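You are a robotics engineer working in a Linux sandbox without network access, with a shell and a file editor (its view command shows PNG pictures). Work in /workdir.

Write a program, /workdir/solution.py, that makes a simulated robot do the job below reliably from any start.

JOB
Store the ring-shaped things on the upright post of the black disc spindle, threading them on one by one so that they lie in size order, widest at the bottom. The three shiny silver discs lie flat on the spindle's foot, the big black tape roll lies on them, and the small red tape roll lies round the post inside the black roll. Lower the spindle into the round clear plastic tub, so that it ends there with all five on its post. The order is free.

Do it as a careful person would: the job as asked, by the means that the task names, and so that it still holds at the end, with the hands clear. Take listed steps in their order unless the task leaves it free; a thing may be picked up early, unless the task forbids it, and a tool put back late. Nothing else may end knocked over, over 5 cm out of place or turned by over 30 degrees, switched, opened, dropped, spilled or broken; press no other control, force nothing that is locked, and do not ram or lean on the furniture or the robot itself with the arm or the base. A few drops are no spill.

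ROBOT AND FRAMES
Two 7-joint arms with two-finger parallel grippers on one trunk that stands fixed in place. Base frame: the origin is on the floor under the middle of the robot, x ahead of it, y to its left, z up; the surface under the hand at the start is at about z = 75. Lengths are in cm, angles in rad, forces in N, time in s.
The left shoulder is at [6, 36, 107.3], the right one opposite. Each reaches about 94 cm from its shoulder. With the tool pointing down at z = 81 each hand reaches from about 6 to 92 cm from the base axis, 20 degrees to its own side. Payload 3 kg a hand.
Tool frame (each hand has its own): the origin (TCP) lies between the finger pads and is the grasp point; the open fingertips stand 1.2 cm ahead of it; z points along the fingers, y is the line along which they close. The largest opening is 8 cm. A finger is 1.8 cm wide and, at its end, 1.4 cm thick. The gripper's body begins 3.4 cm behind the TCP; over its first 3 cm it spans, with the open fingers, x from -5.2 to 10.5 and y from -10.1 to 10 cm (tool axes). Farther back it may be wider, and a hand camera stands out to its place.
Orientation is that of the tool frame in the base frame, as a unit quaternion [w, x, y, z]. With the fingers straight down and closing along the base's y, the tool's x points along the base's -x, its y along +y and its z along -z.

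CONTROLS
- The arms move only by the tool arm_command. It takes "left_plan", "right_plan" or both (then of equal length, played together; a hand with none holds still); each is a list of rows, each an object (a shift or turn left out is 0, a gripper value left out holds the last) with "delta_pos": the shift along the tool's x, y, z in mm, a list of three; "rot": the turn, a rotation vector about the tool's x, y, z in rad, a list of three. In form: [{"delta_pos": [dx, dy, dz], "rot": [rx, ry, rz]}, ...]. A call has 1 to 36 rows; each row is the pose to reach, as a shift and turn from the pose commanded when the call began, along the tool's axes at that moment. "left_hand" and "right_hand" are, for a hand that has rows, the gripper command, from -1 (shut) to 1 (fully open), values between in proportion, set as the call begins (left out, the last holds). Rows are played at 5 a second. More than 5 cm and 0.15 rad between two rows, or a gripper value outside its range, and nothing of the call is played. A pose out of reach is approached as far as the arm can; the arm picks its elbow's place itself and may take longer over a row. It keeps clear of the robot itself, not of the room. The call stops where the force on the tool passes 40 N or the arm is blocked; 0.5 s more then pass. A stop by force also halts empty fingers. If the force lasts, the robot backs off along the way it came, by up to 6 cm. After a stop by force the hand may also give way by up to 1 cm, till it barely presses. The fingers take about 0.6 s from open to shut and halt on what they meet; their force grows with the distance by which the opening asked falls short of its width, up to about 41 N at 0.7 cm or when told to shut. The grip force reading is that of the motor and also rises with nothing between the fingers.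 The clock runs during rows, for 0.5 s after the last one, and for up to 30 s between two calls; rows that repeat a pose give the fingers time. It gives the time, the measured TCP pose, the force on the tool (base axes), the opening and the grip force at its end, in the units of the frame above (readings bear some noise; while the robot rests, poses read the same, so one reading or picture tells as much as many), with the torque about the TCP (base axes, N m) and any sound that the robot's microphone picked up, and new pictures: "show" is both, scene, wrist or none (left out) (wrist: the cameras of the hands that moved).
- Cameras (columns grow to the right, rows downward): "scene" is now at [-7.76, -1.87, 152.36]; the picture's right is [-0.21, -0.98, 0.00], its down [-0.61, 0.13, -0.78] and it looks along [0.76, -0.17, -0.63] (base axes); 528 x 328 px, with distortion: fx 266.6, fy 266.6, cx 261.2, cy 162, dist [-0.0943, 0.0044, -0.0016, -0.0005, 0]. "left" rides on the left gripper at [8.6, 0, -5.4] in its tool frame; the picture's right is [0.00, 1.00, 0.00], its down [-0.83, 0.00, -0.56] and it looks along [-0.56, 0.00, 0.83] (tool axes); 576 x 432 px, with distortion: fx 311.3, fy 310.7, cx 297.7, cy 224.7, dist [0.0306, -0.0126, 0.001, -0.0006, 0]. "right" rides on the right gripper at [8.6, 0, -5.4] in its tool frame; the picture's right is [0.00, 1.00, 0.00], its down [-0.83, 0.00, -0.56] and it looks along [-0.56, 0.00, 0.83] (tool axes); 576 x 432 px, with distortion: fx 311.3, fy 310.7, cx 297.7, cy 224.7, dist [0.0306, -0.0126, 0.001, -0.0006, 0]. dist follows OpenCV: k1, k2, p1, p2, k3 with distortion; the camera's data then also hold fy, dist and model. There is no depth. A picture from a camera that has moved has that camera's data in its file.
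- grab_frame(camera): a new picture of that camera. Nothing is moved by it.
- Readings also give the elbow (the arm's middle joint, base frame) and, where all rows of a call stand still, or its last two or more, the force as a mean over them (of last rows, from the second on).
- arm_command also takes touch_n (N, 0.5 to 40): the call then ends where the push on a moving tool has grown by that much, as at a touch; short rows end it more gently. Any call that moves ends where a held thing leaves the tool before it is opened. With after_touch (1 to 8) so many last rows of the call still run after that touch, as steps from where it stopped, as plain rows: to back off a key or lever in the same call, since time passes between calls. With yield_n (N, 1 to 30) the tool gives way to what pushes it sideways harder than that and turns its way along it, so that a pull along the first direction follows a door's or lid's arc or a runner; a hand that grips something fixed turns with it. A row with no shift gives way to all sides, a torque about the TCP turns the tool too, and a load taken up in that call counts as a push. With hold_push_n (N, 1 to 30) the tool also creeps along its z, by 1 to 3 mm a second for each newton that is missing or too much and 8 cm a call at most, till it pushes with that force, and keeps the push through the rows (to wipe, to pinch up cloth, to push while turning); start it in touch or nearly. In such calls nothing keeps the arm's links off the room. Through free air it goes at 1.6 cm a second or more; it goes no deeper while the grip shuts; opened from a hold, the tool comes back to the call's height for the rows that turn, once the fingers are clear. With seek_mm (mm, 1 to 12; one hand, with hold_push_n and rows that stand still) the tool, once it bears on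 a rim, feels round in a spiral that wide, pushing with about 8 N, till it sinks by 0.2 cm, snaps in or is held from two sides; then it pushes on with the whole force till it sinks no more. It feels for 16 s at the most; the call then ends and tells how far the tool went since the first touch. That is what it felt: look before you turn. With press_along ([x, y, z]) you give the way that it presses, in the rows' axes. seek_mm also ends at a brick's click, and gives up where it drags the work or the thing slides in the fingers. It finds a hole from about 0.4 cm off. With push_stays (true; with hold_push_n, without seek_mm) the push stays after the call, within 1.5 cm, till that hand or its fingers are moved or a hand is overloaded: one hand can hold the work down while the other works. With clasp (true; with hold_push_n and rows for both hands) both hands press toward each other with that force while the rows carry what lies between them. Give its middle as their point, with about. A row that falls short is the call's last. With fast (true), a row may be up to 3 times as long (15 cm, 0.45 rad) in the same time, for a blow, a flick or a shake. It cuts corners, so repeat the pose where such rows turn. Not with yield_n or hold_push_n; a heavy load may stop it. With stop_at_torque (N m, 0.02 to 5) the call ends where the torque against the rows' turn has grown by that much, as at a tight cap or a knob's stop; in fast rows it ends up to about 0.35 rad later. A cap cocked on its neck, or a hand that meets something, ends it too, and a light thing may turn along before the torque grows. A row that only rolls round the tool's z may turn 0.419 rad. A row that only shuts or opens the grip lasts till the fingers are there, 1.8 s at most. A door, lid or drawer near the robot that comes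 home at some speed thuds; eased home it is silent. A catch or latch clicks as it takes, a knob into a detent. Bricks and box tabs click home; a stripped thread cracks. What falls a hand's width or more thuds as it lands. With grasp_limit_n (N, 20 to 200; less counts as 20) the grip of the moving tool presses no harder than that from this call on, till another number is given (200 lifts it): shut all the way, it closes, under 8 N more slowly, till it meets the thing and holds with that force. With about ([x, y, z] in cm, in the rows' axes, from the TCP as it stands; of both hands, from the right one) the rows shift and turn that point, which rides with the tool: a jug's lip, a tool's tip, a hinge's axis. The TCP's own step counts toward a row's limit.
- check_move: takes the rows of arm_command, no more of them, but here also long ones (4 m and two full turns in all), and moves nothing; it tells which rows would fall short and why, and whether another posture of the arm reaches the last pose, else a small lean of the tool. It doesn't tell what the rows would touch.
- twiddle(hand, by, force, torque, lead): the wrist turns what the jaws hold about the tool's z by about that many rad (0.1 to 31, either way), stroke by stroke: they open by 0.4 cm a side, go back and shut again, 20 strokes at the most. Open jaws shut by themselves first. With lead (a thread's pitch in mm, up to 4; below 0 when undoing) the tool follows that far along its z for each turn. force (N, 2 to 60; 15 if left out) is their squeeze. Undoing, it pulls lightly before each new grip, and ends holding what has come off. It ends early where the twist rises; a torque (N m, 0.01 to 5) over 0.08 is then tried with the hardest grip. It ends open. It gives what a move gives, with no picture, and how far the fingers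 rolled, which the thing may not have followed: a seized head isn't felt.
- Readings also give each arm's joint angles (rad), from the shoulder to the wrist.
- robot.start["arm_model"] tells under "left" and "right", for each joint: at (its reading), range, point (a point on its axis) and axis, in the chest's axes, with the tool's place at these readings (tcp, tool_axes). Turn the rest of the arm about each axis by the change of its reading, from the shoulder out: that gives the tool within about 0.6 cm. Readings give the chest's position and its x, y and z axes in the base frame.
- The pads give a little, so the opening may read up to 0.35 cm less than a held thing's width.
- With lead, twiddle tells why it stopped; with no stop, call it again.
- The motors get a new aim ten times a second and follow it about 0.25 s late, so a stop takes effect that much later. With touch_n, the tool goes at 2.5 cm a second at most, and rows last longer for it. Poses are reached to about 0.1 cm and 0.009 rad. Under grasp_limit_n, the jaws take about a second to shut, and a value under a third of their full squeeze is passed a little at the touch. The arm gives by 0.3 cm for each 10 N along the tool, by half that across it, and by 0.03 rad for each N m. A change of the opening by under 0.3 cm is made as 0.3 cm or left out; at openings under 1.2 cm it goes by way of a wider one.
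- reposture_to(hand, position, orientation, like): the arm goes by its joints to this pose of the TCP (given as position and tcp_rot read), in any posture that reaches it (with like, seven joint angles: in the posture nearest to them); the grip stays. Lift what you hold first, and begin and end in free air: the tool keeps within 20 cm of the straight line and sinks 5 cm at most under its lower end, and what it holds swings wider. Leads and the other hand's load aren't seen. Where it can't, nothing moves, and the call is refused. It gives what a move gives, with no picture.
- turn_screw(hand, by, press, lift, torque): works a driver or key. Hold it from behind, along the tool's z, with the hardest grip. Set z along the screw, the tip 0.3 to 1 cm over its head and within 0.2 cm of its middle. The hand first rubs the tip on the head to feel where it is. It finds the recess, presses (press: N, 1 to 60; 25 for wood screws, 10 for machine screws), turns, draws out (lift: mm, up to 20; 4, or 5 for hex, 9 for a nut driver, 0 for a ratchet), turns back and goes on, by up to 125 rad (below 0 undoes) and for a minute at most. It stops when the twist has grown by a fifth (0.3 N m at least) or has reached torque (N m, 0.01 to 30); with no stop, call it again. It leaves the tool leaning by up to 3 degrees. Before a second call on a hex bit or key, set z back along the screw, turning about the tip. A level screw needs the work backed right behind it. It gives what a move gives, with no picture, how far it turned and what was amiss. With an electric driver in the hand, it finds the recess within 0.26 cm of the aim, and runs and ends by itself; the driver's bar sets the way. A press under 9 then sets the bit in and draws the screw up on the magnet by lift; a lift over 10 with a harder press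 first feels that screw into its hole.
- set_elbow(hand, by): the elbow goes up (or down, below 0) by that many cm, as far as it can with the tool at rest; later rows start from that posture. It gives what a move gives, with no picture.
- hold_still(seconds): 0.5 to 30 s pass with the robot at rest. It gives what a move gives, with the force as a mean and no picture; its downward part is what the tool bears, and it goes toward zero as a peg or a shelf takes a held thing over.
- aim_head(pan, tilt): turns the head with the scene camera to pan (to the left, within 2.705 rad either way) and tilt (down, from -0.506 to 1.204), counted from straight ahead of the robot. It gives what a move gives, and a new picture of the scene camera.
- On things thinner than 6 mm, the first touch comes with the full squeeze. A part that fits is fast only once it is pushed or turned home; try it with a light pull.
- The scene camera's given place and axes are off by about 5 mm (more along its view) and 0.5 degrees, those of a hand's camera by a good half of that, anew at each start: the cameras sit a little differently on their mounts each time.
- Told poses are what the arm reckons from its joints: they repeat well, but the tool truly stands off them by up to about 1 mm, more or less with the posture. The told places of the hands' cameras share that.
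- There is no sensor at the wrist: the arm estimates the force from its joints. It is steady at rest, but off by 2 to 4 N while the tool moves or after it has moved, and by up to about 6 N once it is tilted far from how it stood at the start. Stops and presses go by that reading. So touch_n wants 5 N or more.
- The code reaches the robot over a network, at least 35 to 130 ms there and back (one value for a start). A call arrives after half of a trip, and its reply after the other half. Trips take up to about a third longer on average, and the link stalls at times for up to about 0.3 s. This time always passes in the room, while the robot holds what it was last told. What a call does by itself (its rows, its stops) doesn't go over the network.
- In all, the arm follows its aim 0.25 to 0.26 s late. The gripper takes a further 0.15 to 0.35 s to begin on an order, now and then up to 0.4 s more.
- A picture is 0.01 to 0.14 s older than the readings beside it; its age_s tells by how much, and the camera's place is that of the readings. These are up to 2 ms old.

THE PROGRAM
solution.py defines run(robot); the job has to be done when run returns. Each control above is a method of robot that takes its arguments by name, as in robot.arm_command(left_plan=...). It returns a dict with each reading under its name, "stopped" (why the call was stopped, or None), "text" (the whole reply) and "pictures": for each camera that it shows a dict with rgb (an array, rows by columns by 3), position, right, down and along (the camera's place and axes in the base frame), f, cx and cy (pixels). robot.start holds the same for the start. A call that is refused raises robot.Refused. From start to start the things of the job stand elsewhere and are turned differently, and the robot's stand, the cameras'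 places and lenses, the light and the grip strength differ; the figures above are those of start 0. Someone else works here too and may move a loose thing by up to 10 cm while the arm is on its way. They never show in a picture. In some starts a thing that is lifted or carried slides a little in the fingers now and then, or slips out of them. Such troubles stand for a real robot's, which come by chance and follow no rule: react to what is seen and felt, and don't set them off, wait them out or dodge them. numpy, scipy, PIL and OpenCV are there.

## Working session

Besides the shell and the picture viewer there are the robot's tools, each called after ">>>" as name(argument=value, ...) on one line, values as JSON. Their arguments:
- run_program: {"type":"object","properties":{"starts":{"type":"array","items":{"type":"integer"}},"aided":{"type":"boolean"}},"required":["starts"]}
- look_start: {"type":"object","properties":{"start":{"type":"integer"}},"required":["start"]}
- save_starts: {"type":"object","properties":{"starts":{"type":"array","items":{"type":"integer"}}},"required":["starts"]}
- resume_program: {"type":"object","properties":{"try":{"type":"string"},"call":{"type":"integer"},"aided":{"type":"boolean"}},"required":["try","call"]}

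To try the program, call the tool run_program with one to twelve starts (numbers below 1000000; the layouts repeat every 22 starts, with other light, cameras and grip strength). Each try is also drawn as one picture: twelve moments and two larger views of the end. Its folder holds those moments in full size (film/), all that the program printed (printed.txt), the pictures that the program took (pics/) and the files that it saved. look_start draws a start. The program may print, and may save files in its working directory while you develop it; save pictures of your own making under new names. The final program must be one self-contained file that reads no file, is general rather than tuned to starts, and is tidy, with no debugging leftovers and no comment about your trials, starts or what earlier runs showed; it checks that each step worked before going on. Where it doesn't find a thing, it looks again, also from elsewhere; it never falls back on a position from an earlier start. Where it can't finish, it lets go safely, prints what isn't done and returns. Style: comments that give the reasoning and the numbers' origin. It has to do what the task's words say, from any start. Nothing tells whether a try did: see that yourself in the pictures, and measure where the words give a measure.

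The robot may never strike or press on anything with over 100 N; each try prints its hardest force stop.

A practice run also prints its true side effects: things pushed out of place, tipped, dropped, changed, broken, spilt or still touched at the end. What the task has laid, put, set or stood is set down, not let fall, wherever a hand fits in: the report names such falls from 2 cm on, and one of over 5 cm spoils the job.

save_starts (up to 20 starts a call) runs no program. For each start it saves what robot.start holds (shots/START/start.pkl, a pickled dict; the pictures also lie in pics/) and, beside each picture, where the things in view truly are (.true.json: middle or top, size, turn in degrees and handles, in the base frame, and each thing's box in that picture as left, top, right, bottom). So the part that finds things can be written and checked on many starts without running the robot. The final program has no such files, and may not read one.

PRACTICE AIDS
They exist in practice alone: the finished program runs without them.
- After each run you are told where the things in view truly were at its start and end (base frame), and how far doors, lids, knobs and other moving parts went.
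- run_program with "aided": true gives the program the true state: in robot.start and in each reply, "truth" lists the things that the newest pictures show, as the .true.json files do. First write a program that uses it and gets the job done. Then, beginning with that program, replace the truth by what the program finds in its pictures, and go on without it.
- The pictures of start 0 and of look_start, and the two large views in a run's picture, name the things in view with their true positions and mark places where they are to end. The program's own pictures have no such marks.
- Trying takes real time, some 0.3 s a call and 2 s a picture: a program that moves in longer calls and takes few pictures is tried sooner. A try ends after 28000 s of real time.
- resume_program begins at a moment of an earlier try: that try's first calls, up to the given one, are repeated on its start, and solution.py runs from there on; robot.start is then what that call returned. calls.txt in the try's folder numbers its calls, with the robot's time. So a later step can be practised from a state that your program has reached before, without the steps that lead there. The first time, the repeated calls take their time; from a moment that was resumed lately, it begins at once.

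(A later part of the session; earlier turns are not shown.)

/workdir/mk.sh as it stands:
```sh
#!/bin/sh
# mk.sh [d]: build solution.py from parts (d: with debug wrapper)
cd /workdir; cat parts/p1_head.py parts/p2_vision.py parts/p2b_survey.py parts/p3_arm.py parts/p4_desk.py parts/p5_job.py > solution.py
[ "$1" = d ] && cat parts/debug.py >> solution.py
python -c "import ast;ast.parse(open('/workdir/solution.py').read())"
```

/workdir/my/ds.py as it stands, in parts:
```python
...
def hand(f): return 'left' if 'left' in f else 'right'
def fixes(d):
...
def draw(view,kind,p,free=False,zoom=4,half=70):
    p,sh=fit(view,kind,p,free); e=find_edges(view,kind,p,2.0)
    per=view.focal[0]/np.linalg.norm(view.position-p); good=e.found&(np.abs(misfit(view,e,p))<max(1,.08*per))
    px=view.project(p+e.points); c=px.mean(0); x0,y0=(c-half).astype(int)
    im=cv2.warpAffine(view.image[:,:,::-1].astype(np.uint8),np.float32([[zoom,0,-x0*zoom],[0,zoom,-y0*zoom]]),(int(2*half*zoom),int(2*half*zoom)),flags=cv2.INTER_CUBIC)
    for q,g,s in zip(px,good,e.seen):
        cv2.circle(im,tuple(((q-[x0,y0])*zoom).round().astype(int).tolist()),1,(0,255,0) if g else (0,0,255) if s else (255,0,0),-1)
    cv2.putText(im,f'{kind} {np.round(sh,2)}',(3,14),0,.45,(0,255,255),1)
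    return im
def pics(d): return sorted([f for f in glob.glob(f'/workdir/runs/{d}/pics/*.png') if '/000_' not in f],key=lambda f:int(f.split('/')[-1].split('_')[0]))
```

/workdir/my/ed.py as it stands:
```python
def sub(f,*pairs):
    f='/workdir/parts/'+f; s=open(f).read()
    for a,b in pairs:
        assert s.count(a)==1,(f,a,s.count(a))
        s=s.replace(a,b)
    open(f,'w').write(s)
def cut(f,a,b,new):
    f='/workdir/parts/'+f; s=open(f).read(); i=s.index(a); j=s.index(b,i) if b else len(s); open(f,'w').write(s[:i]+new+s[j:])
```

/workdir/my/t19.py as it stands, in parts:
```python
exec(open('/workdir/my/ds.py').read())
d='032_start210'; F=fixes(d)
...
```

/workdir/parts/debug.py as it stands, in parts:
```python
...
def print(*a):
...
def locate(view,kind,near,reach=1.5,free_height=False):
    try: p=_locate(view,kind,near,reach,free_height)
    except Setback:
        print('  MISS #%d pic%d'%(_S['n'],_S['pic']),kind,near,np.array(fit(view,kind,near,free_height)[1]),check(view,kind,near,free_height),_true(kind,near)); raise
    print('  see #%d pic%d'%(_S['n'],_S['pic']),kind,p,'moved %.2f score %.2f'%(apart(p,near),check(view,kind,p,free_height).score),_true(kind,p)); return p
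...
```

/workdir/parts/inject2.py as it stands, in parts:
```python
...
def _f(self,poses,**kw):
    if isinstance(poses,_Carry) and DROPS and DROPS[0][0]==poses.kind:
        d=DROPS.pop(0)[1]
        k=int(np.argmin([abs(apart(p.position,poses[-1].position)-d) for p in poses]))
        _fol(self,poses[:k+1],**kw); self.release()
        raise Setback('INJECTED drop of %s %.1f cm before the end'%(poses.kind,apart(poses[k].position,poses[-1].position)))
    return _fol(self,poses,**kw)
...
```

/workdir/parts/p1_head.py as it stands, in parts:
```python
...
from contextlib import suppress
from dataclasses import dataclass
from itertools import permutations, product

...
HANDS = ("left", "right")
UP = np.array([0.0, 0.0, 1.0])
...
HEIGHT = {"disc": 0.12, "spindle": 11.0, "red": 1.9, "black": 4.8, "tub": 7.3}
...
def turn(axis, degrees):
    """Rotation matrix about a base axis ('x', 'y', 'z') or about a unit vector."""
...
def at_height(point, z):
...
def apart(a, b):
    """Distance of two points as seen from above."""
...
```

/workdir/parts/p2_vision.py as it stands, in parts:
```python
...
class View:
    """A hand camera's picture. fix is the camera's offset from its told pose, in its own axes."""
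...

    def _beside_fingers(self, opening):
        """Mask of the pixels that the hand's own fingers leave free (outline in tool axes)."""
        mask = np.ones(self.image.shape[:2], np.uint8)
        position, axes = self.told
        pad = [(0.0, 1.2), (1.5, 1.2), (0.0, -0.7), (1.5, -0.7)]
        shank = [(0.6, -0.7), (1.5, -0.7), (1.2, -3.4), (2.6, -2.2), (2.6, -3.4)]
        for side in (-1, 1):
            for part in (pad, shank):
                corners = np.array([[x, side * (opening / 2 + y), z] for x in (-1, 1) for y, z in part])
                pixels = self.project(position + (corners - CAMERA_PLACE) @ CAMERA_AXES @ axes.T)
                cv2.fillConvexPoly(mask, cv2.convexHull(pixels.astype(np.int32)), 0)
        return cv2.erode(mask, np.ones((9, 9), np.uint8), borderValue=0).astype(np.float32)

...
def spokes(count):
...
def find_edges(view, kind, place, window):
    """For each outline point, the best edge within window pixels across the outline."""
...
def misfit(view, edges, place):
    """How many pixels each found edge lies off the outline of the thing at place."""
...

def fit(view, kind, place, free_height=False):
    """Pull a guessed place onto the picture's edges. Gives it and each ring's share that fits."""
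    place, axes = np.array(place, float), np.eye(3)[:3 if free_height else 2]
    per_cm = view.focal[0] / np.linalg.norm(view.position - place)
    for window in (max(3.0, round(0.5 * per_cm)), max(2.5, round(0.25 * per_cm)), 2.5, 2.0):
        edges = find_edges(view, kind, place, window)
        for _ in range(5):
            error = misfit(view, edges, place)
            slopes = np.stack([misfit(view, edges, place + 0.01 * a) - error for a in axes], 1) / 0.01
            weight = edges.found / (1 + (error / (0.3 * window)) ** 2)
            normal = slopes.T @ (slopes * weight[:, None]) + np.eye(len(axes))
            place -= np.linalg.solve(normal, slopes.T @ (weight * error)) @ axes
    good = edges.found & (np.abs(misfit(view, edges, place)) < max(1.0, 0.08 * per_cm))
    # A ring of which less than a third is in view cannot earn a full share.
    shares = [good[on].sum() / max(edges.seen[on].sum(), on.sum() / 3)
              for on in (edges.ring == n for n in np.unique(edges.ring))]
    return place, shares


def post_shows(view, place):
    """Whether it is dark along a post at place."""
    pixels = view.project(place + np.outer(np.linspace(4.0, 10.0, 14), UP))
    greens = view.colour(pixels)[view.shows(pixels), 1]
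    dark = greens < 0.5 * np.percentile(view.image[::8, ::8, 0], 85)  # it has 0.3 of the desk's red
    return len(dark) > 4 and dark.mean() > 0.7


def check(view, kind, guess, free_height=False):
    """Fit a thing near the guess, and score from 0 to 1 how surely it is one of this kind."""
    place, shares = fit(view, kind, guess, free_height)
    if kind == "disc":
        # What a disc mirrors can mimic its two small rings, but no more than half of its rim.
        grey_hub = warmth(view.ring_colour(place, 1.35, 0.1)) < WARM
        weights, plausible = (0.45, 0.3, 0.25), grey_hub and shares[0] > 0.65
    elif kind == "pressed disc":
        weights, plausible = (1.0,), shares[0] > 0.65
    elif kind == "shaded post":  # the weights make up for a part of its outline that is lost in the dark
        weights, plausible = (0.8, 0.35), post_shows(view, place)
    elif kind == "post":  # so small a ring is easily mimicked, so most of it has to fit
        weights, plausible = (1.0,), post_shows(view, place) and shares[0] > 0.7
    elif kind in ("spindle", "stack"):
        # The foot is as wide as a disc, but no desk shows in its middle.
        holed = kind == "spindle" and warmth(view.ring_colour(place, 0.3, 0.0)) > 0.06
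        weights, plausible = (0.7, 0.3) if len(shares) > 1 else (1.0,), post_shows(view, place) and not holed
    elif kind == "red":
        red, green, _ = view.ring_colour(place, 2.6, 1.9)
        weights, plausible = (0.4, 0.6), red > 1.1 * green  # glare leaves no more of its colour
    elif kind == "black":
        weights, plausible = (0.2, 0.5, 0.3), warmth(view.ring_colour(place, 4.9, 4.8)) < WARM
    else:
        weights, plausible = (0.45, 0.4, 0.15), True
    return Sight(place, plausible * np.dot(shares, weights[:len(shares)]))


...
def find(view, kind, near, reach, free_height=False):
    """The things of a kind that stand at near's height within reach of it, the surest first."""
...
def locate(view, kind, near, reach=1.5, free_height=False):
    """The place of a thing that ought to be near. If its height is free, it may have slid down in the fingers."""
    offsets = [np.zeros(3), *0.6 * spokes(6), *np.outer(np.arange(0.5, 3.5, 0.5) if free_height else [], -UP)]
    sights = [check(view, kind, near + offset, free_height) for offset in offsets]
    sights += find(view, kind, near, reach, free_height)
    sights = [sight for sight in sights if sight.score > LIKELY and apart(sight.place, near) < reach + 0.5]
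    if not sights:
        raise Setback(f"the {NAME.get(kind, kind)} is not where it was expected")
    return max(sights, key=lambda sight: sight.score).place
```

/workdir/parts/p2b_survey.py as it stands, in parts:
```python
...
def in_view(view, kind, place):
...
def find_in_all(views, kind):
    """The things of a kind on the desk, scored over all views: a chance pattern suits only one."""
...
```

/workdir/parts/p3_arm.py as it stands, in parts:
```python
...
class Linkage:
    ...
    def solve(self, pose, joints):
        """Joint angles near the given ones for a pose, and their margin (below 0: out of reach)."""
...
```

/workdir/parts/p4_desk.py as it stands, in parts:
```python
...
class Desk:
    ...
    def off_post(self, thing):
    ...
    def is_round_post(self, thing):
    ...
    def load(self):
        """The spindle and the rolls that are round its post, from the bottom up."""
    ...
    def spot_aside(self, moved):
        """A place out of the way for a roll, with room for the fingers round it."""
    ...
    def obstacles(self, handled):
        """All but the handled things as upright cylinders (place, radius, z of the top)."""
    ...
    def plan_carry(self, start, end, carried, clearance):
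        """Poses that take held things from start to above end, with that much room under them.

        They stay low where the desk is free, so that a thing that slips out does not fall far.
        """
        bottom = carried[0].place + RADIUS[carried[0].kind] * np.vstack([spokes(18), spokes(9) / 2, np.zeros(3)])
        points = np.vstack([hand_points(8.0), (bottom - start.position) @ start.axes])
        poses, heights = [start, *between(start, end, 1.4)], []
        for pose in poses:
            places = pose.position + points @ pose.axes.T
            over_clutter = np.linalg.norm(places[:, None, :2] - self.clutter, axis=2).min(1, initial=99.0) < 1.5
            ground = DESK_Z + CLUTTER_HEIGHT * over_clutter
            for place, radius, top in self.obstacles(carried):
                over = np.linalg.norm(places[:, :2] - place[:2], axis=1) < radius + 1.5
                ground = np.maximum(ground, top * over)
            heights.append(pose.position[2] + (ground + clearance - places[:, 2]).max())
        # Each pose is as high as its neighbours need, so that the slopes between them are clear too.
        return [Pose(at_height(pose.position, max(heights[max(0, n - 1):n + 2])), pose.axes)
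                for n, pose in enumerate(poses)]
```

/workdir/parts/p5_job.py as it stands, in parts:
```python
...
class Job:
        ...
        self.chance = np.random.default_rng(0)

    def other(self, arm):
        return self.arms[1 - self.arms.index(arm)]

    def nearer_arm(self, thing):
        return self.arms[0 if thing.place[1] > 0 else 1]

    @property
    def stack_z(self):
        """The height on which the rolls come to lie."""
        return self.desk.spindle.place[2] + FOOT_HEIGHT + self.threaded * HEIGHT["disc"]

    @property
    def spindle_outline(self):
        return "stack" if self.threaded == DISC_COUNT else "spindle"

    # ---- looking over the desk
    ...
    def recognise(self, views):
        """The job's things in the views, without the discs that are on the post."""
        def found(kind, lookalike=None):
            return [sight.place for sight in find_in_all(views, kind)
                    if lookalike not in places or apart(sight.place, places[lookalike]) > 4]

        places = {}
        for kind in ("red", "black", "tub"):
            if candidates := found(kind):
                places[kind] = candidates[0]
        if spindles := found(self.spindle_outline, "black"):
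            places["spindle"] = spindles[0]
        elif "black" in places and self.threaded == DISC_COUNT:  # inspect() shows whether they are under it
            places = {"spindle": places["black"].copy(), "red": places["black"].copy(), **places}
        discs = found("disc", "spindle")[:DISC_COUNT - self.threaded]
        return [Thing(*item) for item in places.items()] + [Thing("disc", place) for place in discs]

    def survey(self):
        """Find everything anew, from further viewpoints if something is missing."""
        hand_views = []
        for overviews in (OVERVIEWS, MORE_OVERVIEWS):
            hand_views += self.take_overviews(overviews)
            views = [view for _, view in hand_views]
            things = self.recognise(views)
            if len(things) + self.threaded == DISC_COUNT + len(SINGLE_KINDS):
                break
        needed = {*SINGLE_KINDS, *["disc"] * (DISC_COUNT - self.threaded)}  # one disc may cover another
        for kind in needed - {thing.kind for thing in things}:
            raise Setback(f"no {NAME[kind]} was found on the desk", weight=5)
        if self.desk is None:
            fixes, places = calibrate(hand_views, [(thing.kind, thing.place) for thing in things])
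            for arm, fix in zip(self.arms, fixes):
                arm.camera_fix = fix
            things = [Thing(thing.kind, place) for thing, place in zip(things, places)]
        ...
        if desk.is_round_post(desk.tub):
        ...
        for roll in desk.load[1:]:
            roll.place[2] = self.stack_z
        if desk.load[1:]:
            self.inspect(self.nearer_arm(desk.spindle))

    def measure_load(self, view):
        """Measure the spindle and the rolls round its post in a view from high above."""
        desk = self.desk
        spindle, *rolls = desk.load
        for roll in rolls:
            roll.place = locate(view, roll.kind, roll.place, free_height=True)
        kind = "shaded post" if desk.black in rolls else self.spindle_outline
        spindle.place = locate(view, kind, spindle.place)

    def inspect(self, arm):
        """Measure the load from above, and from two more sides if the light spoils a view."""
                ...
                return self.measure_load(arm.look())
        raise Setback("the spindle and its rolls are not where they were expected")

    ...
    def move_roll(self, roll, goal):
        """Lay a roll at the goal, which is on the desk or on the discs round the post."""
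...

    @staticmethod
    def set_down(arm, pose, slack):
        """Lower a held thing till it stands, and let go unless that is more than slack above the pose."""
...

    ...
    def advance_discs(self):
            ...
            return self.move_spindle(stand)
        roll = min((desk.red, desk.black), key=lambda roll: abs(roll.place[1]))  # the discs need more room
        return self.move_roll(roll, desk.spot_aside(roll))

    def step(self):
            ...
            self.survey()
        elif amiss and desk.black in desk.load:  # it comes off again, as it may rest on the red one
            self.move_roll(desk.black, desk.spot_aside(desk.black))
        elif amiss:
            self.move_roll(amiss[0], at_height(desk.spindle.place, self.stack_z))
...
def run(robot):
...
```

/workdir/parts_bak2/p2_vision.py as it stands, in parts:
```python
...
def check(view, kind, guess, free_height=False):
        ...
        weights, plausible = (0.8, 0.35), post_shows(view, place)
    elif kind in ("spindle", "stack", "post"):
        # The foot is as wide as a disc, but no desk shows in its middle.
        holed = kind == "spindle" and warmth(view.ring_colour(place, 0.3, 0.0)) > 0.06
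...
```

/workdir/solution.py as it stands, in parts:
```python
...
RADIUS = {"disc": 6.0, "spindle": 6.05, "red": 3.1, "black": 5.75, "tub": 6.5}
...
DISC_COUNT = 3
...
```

View /workdir/my/a.png

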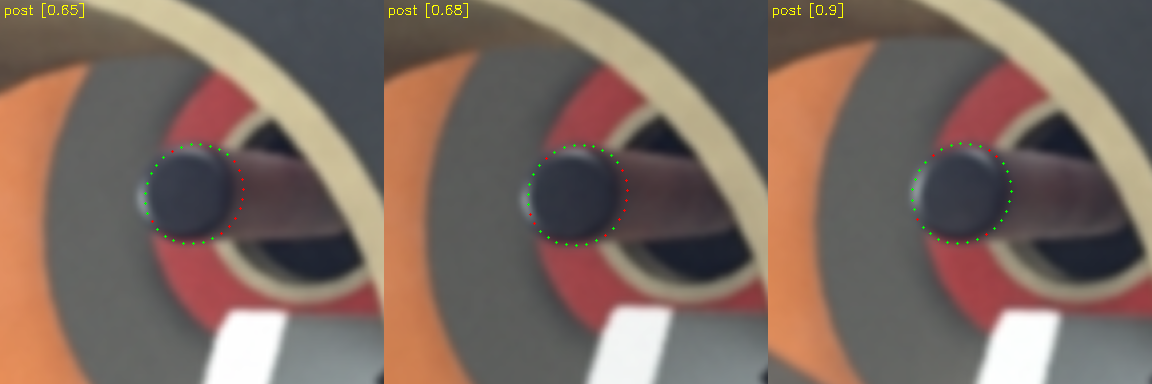

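```bash
cd /workdir && python - <<'E'
exec(open('my/ed.py').read())
sub('p2_vision.py',
('''    elif kind == "post":  # so small a ring is easily mimicked, so most of it has to fit
        weights, plausible = (1.0,), post_shows(view, place) and shares[0] > 0.7
    elif kind in ("spindle", "stack"):
''','''    elif kind in ("spindle", "stack", "post"):
'''),
('''    offsets = [np.zeros(3), *0.6 * spokes(6), *np.outer(np.arange(0.5, 3.5, 0.5) if free_height else [], -UP)]
''','''    offsets = [np.zeros(3), *0.3 * spokes(5), *0.6 * spokes(6)]  # a fit pulls in from about 0.4 cm off
    if free_height:
        offsets += [-depth * UP for depth in np.arange(0.5, 3.5, 0.5)]
'''))
E
cat > my/last.py <<'E'
# pictures taken right before each repeated survey
import sys,glob,json,numpy as np,subprocess
out=[]
for d in sys.argv[1:]:
    fs=sorted([f for f in glob.glob(f'/workdir/runs/{d}/pics/*.png') if '/000_' not in f],key=lambda f:int(f.split('/')[-1].split('_')[0]))
    P=[np.array(json.load(open(f[:-4]+'.json'))['along']) for f in fs]
    for i in range(8,len(fs)-4):
        if all(np.linalg.norm(P[i+k]-P[k])<.03 for k in range(4)) and 'left' in fs[i]: out+=[fs[i-1]]; print(d,fs[i-1][-16:])
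subprocess.run(['python','/workdir/mont.py','/workdir/my/a.png','3','0.66']+out)
E
python my/last.py 032_start202 032_start205 032_start208 032_start211
```

```text
032_start202 ics/027_left.png
032_start205 ics/045_left.png
032_start205 ics/202_left.png
032_start208 cs/189_right.png
032_start211 ics/041_left.png
```

View /workdir/my/a.png

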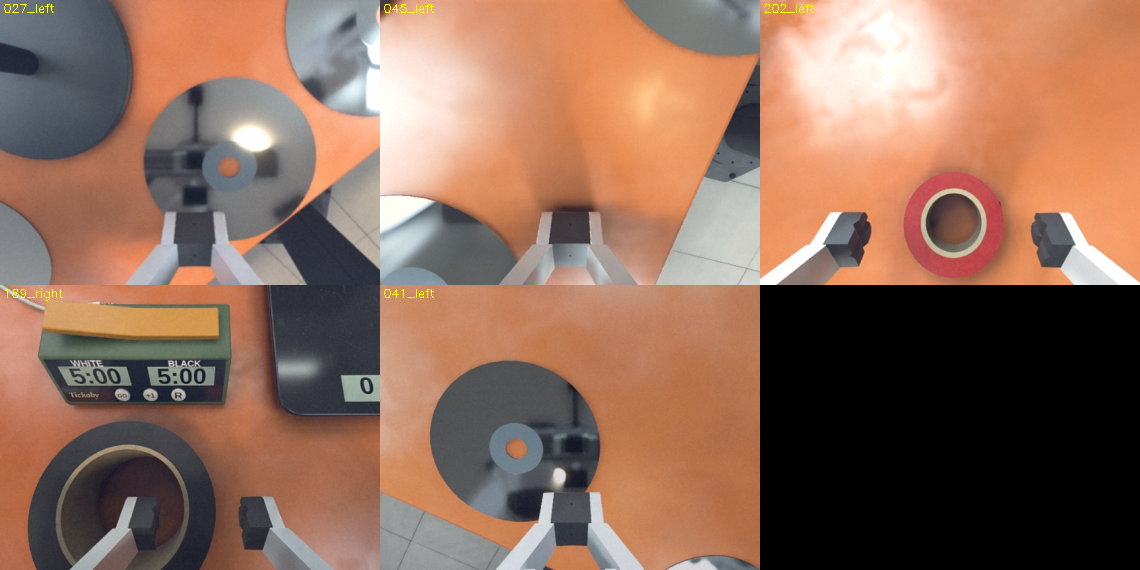

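```bash
cd /workdir && grep -H "left the tool" runs/*/printed.txt | cut -c1-110; python mont.py my/b.png 1 0.62 runs/032_start208/film.png
```

```text
runs/018_start2/printed.txt:#159 Setback: stopped in row 8 (left hand): the held thing left the tool; the comm
runs/018_start2/printed.txt:#189 Setback: stopped in row 9 (left hand): the held thing left the tool; the comm
runs/018_start2/printed.txt:#217 Setback: stopped in row 5 (left hand): the held thing left the tool; the comm
runs/022_start13/printed.txt:#56 Setback: stopped in row 5 (right hand): the held thing left the tool; the com
runs/022_start9/printed.txt:#147 Setback: stopped in row 14 (left hand): the held thing left the tool; the com
runs/022_start9/printed.txt:#209 Setback: stopped in row 7 (right hand): the held thing left the tool; the com
runs/032_start205/printed.txt:Setback: stopped in row 5 (left hand): the held thing left the tool; the command
runs/032_start208/printed.txt:Setback: stopped in row 8 (right hand): the held thing left the tool; the comman
```

View /workdir/my/b.png

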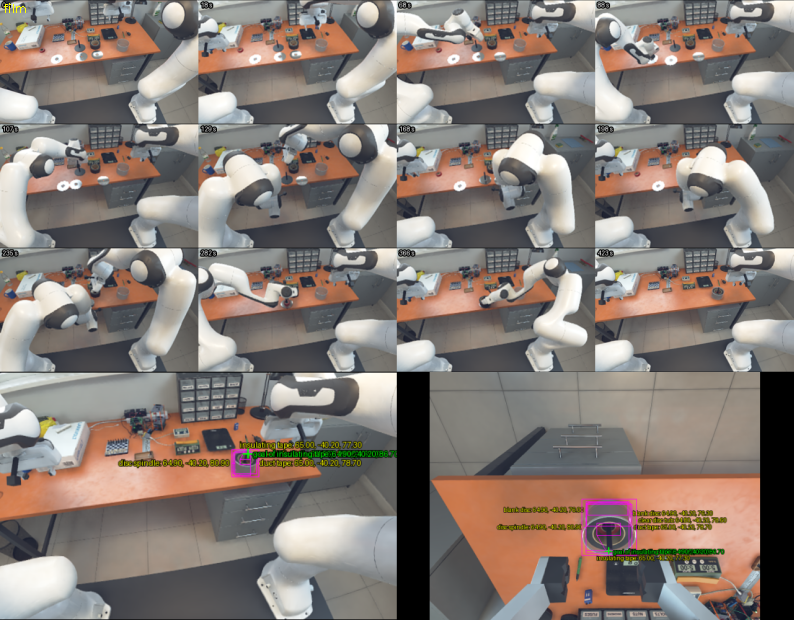

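```bash
cd /workdir && grep STEP runs/027_start37/log.txt | tail -9 | head -3 | cut -c1-60; sed -i "s/cm before the end'%(poses.kind,apart(poses\[k\].position,poses\[-1\].position))/cm before the end, %.1f up'%(poses.kind,apart(poses[k].position,poses[-1].position),poses[k].position[2]-poses[0].position[2]+2.2)/" parts/inject2.py; grep INJECTED parts/inject2.py; ./mk.sh d && cat parts/inject2.py >> solution.py && echo "DROPS=[('red',7.5),('red',5.6),('red',2.8),('black',9),('black',6.5),('black',4.2)]; MOST_SETBACKS=12" >> solution.py
```

```text
STEP #186 move_roll ('red', array([68.19, 29.88, 75.  ])) [5
STEP #197 survey cpu 45
STEP #214 move_roll ('red', array([68.08, 29.93, 75.  ])) [5
        raise Setback('INJECTED drop of %s %.1f cm before the end, %.1f up'%(poses.kind,apart(poses[k].position,poses[-1].position),poses[k].position[2]-poses[0].position[2]+2.2))
```

>>> resume_program(try="027_start37", call=198, aided=true)

```text
start 37: the program ran to its end; ended at 880 s after 228 calls; force stops 0; side effects: insulating tape tipped; picture: runs/033_start37/film.png
truly, at the start (base frame, cm): blank disc middle [54.3, 32.5, 75.1], turned 78.0 degrees; disc spindle middle [67.5, 10.0, 80.5], turned -90.0 degrees; blank disc middle [54.5, 9.0, 75.1], turned -90.0 degrees; blank disc middle [54.5, -7.0, 75.1], turned -90.0 degrees; duct tape middle [67.5, -7.0, 77.4], turned -90.0 degrees; insulating tape middle [68.2, 29.9, 75.9], turned -165.0 degrees; clear disc tub middle [61.5, -25.6, 78.6], turned -161.0 degrees; kitchen scale tare button middle [76.9, -32.5, 76.9], slid to -0.0 (shut 0.0, open 0.2)
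truly, at the end (base frame, cm): blank disc middle [54.2, 3.0, 75.9], turned 70.0 degrees; disc spindle middle [54.3, 2.9, 80.5], turned -90.0 degrees; blank disc middle [54.3, 2.9, 75.6], turned -90.0 degrees; blank disc middle [54.3, 2.9, 75.8], turned -89.0 degrees; duct tape middle [59.2, -2.6, 78.9], turned -91.0 degrees; insulating tape middle [54.1, 3.0, 76.9], turned 119.0 degrees; clear disc tub middle [61.5, -25.6, 78.6], turned -161.0 degrees
truly, parts that move: kitchen scale tare button slides from 0 (shut) to 2 (open) mm: -0 at the start, -0 to -0 on the way, -0 at the end; clock start and pause key slides from 0 (shut) to 2 (open) mm: -0 at the start, -0 to -0 on the way, -0 at the end; clock lever turns from -4 (shut) to 4 (open) degrees: 3.5 at the start, 3.5 to 3.5 on the way, 3.5 at the end; clock plus one minute key slides from 0 (shut) to 2 (open) mm: -0 at the start, -0 to -0 on the way, -0 at the end; clock reset key slides from 0 (shut) to 2 (open) mm: -0 at the start, -0 to -0 on the way, -0 at the end; tester clear key slides from 0 (shut) to 2 (open) mm: -0 at the start, -0 to -0 on the way, -0 at the end; far chessboard half turns from 180 (shut) to 0 (open) degrees: -0 at the start, -0 to -0 on the way, -0 at the end; tester ping key slides from 0 (shut) to 2 (open) mm: -0 at the start, -0 to -0 on the way, -0 at the end
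#25 Setback: INJECTED drop of red 7.0 cm before the end, 10.7 up
#52 Setback: INJECTED drop of red 6.1 cm before the end, 12.2 up
#79 Setback: INJECTED drop of red 3.1 cm before the end, 12.2 up
#122 Setback: INJECTED drop of black 9.3 cm before the end, 5.0 up
#153 Setback: INJECTED drop of black 6.5 cm before the end, 10.4 up
#191 Setback: no red roll was found on the desk
#227 Setback: no black roll was found on the desk
#228 Not done: the black roll is not in its place; the spindle was not seen standing in the tub
```

```bash
cd /workdir && grep -E "see|MISS|STEP|edge" runs/033_start37/log.txt | grep -vE "stack|post" | cut -c1-150; F=($(ls runs/033_start37/pics/*.png)); N=${#F[@]}; python mont.py my/a.png 3 0.66 ${F[$((N-16))]} ${F[$((N-12))]} ${F[$((N-9))]}
```

```text
STEP #0 survey cpu 1
  edge [47.86 47.84] [('red', [68.1, 29.9, 75.0]), ('black', [67.6, -7.1, 75.0]), ('tub', [61.5, -25.7, 75.0]), ('spindle', [54.2, 2.8, 75.0])]
STEP #17 move_roll ('red', array([68.06, 29.92, 75.  ])) [54.23  2.76 75.96] cpu 18
  see #21 pic29 red [68.2  29.91 75.05] moved 0.13 score 1.00 true [68.2, 29.9] z75.0 tilt 0 err 0.01
STEP #27 survey cpu 18
  edge [47.89 47.85] [('red', [58.2, 10.6, 75.0]), ('black', [67.6, -7.1, 75.0]), ('tub', [61.5, -25.7, 75.0]), ('spindle', [54.2, 2.9, 75.0])]
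STEP #44 move_roll ('red', array([58.17, 10.55, 75.  ])) [54.22  2.94 75.96] cpu 36
  see #48 pic65 red [58.21 10.49 75.38] moved 0.07 score 0.80 true [58.1, 10.4] z74.8 tilt 10 err 0.14
STEP #54 survey cpu 37
  edge [47.87 47.8 ] [('red', [57.6, 9.1, 75.0]), ('black', [67.5, -7.1, 75.0]), ('tub', [61.5, -25.7, 75.0]), ('spindle', [54.2, 2.9, 75.0])]
STEP #71 move_roll ('red', array([57.63,  9.05, 75.  ])) [54.18  2.94 75.96] cpu 54
  see #75 pic101 red [57.81  9.03 75.48] moved 0.18 score 0.64 true [57.7, 8.9] z74.7 tilt 13 err 0.17
STEP #81 survey cpu 55
  edge [47.93 47.84] [('red', [57.6, 9.7, 75.0]), ('black', [67.5, -7.1, 75.0]), ('tub', [61.5, -25.7, 75.0]), ('spindle', [54.2, 2.6, 75.0])]
STEP #98 move_roll ('red', array([57.59,  9.72, 75.  ])) [54.16  2.64 75.96] cpu 71
  see #102 pic137 red [57.73  9.73 75.37] moved 0.14 score 0.73 true [57.7, 9.6] z74.8 tilt 168 err 0.13
  see #106 pic142 red [54.12  2.63 88.43] moved 0.03 score 0.72 true [54.1, 2.5] z87.7 tilt 168 err 0.13
  see #114 pic151 red [54.34  2.63 75.89] moved 0.24 score 0.91 true [54.4, 2.7] z75.9 tilt 180 err 0.09
STEP #114 move_roll ('black', array([67.53, -7.06, 75.  ])) [54.18  2.87 75.96] cpu 73
  see #118 pic156 black [67.53 -7.11 75.05] moved 0.06 score 0.91 true [67.5, -7.0] z75.0 tilt 0 err 0.12
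STEP #124 survey cpu 74
  see #145 pic192 red [54.19  2.83 75.89] moved 0.09 score 0.93 true [54.3, 2.9] z75.9 tilt 180 err 0.13
  edge [47.88 47.85] [('red', [54.2, 2.8, 75.9]), ('black', [61.1, -3.4, 75.0]), ('tub', [61.5, -25.7, 75.0]), ('spindle', [54.2, 2.9, 75.0])]
STEP #145 move_roll ('black', array([61.12, -3.39, 75.  ])) [54.17  2.89 75.96] cpu 90
  see #149 pic197 black [61.07 -3.41 75.77] moved 0.05 score 0.68 true [61.0, -3.2] z74.7 tilt 6 err 0.23
STEP #155 survey cpu 91
STEP #192 survey cpu 136
Not done: the black roll is not in its place; the spindle was not seen standing in the tub
```

View /workdir/my/a.png

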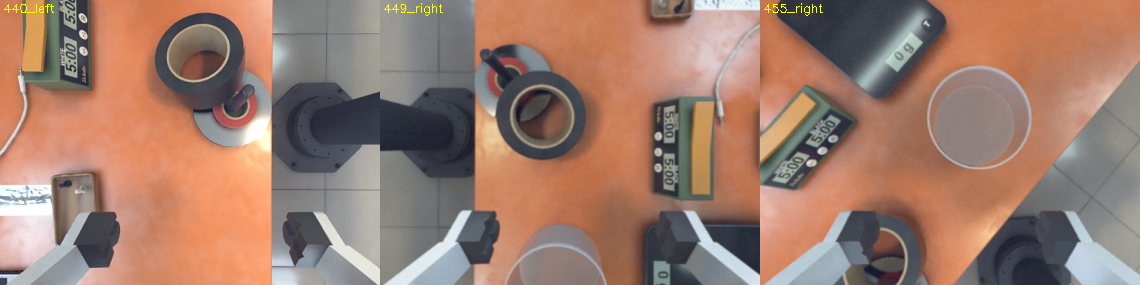

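```bash
cd /workdir; cat > my/t20.py <<'E'
exec(open('/workdir/my/ds.py').read())
from copy import copy
F=fixes('027_start37'); fs=pics('033_start37')[-32:-16]
def leant(v,R,p):
    w=copy(v); w.position,w.axes=p+R@(v.position-p),R@v.axes; return w
for f in fs:
    v=View(load(f),F[HANDS.index(hand(f))],8); g=np.array([59.6,-3.1,76.4])
    if not in_view(v,'black',g): continue
    SURE=0.0
    c=find(v,'black',at_height(v.position,75),40,True)
    t=time.time(); out=[]
    for s in c:
        top=s.place+4.8*UP
        b=max([check(leant(v,turn(a,12),top),'black',s.place,True) for a in spokes(8)],key=lambda s:s.score)
        out.append((round(float(s.score),2),round(float(b.score),2),b.place.round(1).tolist()))
    print(f[-13:],[o for o in out if apart(o[2],g)<3],'| other',max([o[:2] for o in out if apart(o[2],g)>=3],key=lambda o:o[1],default=0),'%.3f'%((time.time()-t)/8/max(1,len(c))))
E
python my/t20.py
```

```text
/400_left.png [(0.33, 0.65, [59.5, -3.1, 76.1]), (0.21, 0.23, [58.5, -0.5, 75.6])] | other (0.25, 0.22) 0.013
411_right.png [(0.65, 0.98, [59.6, -3.1, 76.5])] | other (0.19, 0.29) 0.009
413_right.png [] | other (0.3, 0.32) 0.011
/420_left.png [(0.34, 0.73, [59.6, -3.0, 76.1])] | other (0.25, 0.29) 0.011
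/422_left.png [(0.29, 0.66, [59.4, -3.3, 75.5]), (0.12, 0.17, [60.7, -1.1, 75.4])] | other (0.24, 0.27) 0.012
430_right.png [(0.34, 0.61, [59.5, -3.0, 76.4])] | other (0.15, 0.17) 0.012
432_right.png [(0.74, 0.96, [59.6, -3.1, 76.4])] | other (0.26, 0.27) 0.013
```

```bash
cd /workdir && python - <<'E'
exec(open('my/ed.py').read())
sub('p1_head.py',('''from dataclasses import dataclass
''','''from copy import copy
from dataclasses import dataclass
'''))
sub('p2_vision.py',
('''    def _beside_fingers(self''','''    def leant(self, lean, pivot):
        """The view in the frame of a thing that leans by these angles about x and y through the pivot."""
        view, back = copy(self), Rotation.from_rotvec([*lean, 0.0]).as_matrix().T
        view.position, view.axes = pivot + back @ (self.position - pivot), back @ self.axes
        return view

    def _beside_fingers(self'''),
('''    place, shares = fit(view, kind, guess, free_height)
''','''    place, shares = fit(view, kind, guess, 3 if free_height else 2)
    if kind in ("red", "black") and np.mean(shares) < 0.7:  # a roll that has slipped may lean on something
        leaning = fit(view, kind, place, 5)
        if np.mean(leaning[1]) > np.mean(shares) + 0.15:  # two more freedoms always fit a little better
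            place, shares = leaning
'''))
cut('p2_vision.py','def fit(view','def post_shows','''def fit(view, kind, place, freedoms):
    """Pull a guessed place onto the picture's edges. Gives it and each ring's share that fits.

    The freedoms are the first so many of: x, y, height, and two angles of lean about the middle of the top.
    """
    def frame(state):  # angles count in tenths of a rad, which shift an outline about as much as a cm
        return view.leant(state[3:] / 10, state[:3] + HEIGHT[kind] * UP) if freedoms > 3 else view

    def errors(state):
        return misfit(frame(state), edges, state[:3])

    state, axes = np.r_[place, 0.0, 0.0], np.eye(5)[:freedoms]
    per_cm = view.focal[0] / np.linalg.norm(view.position - place)
    for window in (max(3.0, round(0.5 * per_cm)), max(2.5, round(0.25 * per_cm)), 2.5, 2.0):
        edges = find_edges(frame(state), kind, state[:3], window)
        for _ in range(5):  # damped Gauss-Newton steps, in which stray edges count little
            error = errors(state)
            slopes = np.stack([errors(state + 0.01 * axis) - error for axis in axes], 1) / 0.01
            weight = edges.found / (1 + (error / (0.3 * window)) ** 2)
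            normal = slopes.T @ (slopes * weight[:, None]) + np.eye(freedoms)
            state -= np.linalg.solve(normal, slopes.T @ (weight * error)) @ axes
    good = edges.found & (np.abs(errors(state)) < max(1.0, 0.08 * per_cm))
    # A ring of which less than a third is in view cannot earn a full share.
    shares = [good[on].sum() / max(edges.seen[on].sum(), on.sum() / 3)
              for on in (edges.ring == n for n in np.unique(edges.ring))]
    return state[:3], shares


''')
s=open('parts/debug.py').read().replace("fit(view,kind,near,free_height)","fit(view,kind,near,2+free_height)"); open('parts/debug.py','w').write(s)
s=open('my/ds.py').read().replace("fit(view,kind,p,free)","fit(view,kind,p,2+free)"); open('my/ds.py','w').write(s)
E
cat > my/t20.py <<'E'
exec(open('/workdir/my/ds.py').read())
F=fixes('027_start37'); P=pics('033_start37')
mk=lambda fs:[View(load(f),F[HANDS.index(hand(f))],8) for f in fs]
for fs in (P[-32:-24],P[-16:-8],P[9:17],P[18:26],P[-42:-34]):
    V=mk(fs); t=time.time()
    for k in ('black','red','stack'):
        print('  ',k,[(s.place[:2].round(1).tolist(),round(float(s.score),2)) for s in find_in_all(V,k)],[[round(float(s.score),2) for s in find(v,k,at_height(v.position,75),40,True)] for v in V])
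    print(time.time()-t)
E
python my/t20.py
```

```text
   black [([59.7, -3.1], 1.65)] [[0.97], [], [], [], [0.98], [], [], []]
   red [] [[], [0.79], [], [], [], [], [], []]
   stack [([54.2, 2.9], 3.05)] [[0.7], [0.83], [], [], [0.8], [0.72], [], []]
21.114548921585083
   black [([59.7, -3.1], 1.14)] [[0.97], [], [], [], [0.77], [], [], []]
   red [] [[0.63], [0.79], [], [], [], [], [], []]
   stack [([54.2, 3.0], 3.08)] [[0.74], [0.78], [], [], [0.78], [0.78], [], []]
18.987929344177246
   black [([67.6, -7.1], 3.94)] [[], [1.0], [0.95], [], [], [1.0], [0.99], []]
   red [([58.2, 10.6], 3.6)] [[1.0], [0.99], [0.87], [], [0.77], [0.97], [], []]
   stack [([54.2, 2.9], 3.47)] [[], [0.84], [0.93], [], [], [0.84], [0.86], []]
19.13141918182373
   black [([67.5, -7.1], 3.9)] [[], [1.0], [0.96], [], [], [0.96], [0.98], []]
   red [([57.9, 9.1], 3.81)] [[0.8], [0.89], [0.7], [], [0.74], [0.99], [], []]
   stack [([54.2, 2.9], 2.96)] [[0.71], [], [0.88], [], [], [0.85], [0.82], []]
19.645338535308838
   black [([61.1, -3.4], 3.87)] [[0.97], [0.94], [], [], [0.98], [0.98], [], []]
   red [([54.3, 2.8], 3.45)] [[0.92], [0.91], [], [], [0.79], [0.84], [], []]
   stack [([54.2, 3.0], 3.13)] [[0.73], [0.81], [], [], [0.81], [0.78], [], []]
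19.178327560424805
```

```bash
cd /workdir && python - <<'E'
exec(open('my/ed.py').read())
sub('p5_job.py',
('''        elif "black" in places and self.threaded == DISC_COUNT:  # inspect() shows whether they are under it
            places = {"spindle": places["black"].copy(), "red": places["black"].copy(), **places}
''','''        if "black" in places and self.threaded == DISC_COUNT:
            # The black roll may hide the spindle and the red one; uncover() shows whether they are there.
            spindle = places.setdefault("spindle", places["black"].copy())
            if apart(spindle, places["black"]) < RADIUS["spindle"] + RADIUS["black"]:
                places.setdefault("red", spindle.copy())
'''),
('''        if desk.load[1:]:
            self.inspect(self.nearer_arm(desk.spindle))
''','''        if desk.load[1:]:
            self.uncover()

    def uncover(self):
        """Measure what is round the post. A black roll that has fallen askew and hides it is laid aside."""
        desk = self.desk
        try:
            self.inspect(self.nearer_arm(desk.spindle))
        except Setback:
            if desk.is_round_post(desk.tub) or not desk.is_over_foot(desk.black):
                raise
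            self.lay_aside(desk.black)
'''),
('''are not where they were expected")''','''are not where they were expected", weight=3)'''),
('''    @staticmethod
    def set_down(''','''    def lay_aside(self, roll):
        self.move_roll(roll, self.desk.spot_aside(roll))

    @staticmethod
    def set_down('''),
('''        roll = min((desk.red, desk.black), key=lambda roll: abs(roll.place[1]))  # the discs need more room
        return self.move_roll(roll, desk.spot_aside(roll))
''','''        return self.lay_aside(min((desk.red, desk.black), key=lambda roll: abs(roll.place[1])))
'''),
('''        elif amiss and desk.black in desk.load:  # it comes off again, as it may rest on the red one
            self.move_roll(desk.black, desk.spot_aside(desk.black))
''','''        elif amiss and desk.is_over_foot(desk.black):  # it may lean, or rest on the red one
            self.lay_aside(desk.black)
'''))
sub('p4_desk.py',
('''    @property
    def load(self):''','''    def is_over_foot(self, thing):
        return self.off_post(thing) < RADIUS["spindle"] + RADIUS[thing.kind]

    @property
    def load(self):'''),
('''        They stay low where the desk is free, so that a thing that slips out does not fall far.
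''','''        They stay low and rise only over bare desk, so that a thing that slips out lands softly and flat.
'''),
('''            for place, radius, top in self.obstacles(carried):
                over = np.linalg.norm(places[:, :2] - place[:2], axis=1) < radius + 1.5
                ground = np.maximum(ground, top * over)
''','''            for thing in set(self.things) - set(carried):
                over = np.linalg.norm(places[:, :2] - thing.place[:2], axis=1) < RADIUS[thing.kind] + 1.5
                ground = np.maximum(ground, (thing.place[2] + HEIGHT[thing.kind]) * over)
'''))
E
./mk.sh d && cat parts/inject2.py >> solution.py && echo "DROPS=[('black',4.2),('black',1.4),('black',0)]; MOST_SETBACKS=12" >> solution.py; grep -n "" runs/033_start37/calls.txt | sed -n '1p;$p'; grep -E "^    #15[2-6] " runs/033_start37/log.txt | cut -c1-60
```

```text
1:1 1.9 s reposture_to
426:426 879.5 s reposture_to
    #152 arm r p[62.81, -4.87, 92.45] F[0.7, -1.4, -4.4] w2.
    #153 arm r p[62.8, -4.87, 92.46] F[0.6, -2.1, -2.5] w3.1
    #154 arm r p[62.77, -4.88, 97.87] F[-0.9, -2.0, -0.4] w3
    #155 rep r p[41.95, -42.01, 107.96] F[-0.1, -0.5, 1.5] w
    #156 rep l p[60.95, 9.99, 98.78] F[0.9, -0.8, -1.8] w8.0
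```

>>> resume_program(try="033_start37", call=354, aided=true)

```text
start 37: the program ran to its end; ended at 1291 s after 267 calls; force stops 0; side effects: insulating tape tipped; picture: runs/034_start37/film.png
truly, at the start (base frame, cm): blank disc middle [54.3, 32.5, 75.1], turned 78.0 degrees; disc spindle middle [67.5, 10.0, 80.5], turned -90.0 degrees; blank disc middle [54.5, 9.0, 75.1], turned -90.0 degrees; blank disc middle [54.5, -7.0, 75.1], turned -90.0 degrees; duct tape middle [67.5, -7.0, 77.4], turned -90.0 degrees; insulating tape middle [68.2, 29.9, 75.9], turned -165.0 degrees; clear disc tub middle [61.5, -25.6, 78.6], turned -161.0 degrees; kitchen scale tare button middle [76.9, -32.5, 76.9], slid to -0.0 (shut 0.0, open 0.2)
truly, at the end (base frame, cm): blank disc middle [61.2, -25.3, 76.3], turned 62.0 degrees; disc spindle middle [61.1, -25.4, 80.9], turned -99.0 degrees; blank disc middle [61.1, -25.3, 76.2], turned -98.0 degrees; duct tape middle [61.1, -25.4, 78.7], turned -97.0 degrees; insulating tape middle [61.2, -25.3, 77.3], turned -10.0 degrees; clear disc tub middle [61.1, -25.4, 78.6], turned -161.0 degrees
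truly, parts that move: kitchen scale tare button slides from 0 (shut) to 2 (open) mm: -0 at the start, -0 to -0 on the way, -0 at the end; clock start and pause key slides from 0 (shut) to 2 (open) mm: -0 at the start, -0 to -0 on the way, -0 at the end; clock lever turns from -4 (shut) to 4 (open) degrees: 3.5 at the start, 3.5 to 3.5 on the way, 3.5 at the end; clock plus one minute key slides from 0 (shut) to 2 (open) mm: -0 at the start, -0 to -0 on the way, -0 at the end; clock reset key slides from 0 (shut) to 2 (open) mm: -0 at the start, -0 to -0 on the way, -0 at the end; far chessboard half turns from 180 (shut) to 0 (open) degrees: -0 at the start, -0 to -0 on the way, -0 at the end; top desk pedestal drawer slides from 0 (shut) to 455 (open) mm: 0 at the start, 0 to 0 on the way, 0 at the end; tester ping key slides from 0 (shut) to 2 (open) mm: -0 at the start, -0 to -0 on the way, -0 at the end
#24 Setback: stopped in row 4 (right hand): the held thing left the tool; the commanded pose is now the measured one
#51 Setback: stopped in row 13 (right hand): the held thing left the tool; the commanded pose is now the measured one
#78 Setback: stopped in row 11 (left hand): the held thing left the tool; the commanded pose is now the measured one
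#123 Setback: INJECTED drop of black 0.0 cm before the end, 13.2 up
#153 Setback: the black roll is not where it was expected
#267 Done: the spindle is in the tub with all five on its post
```

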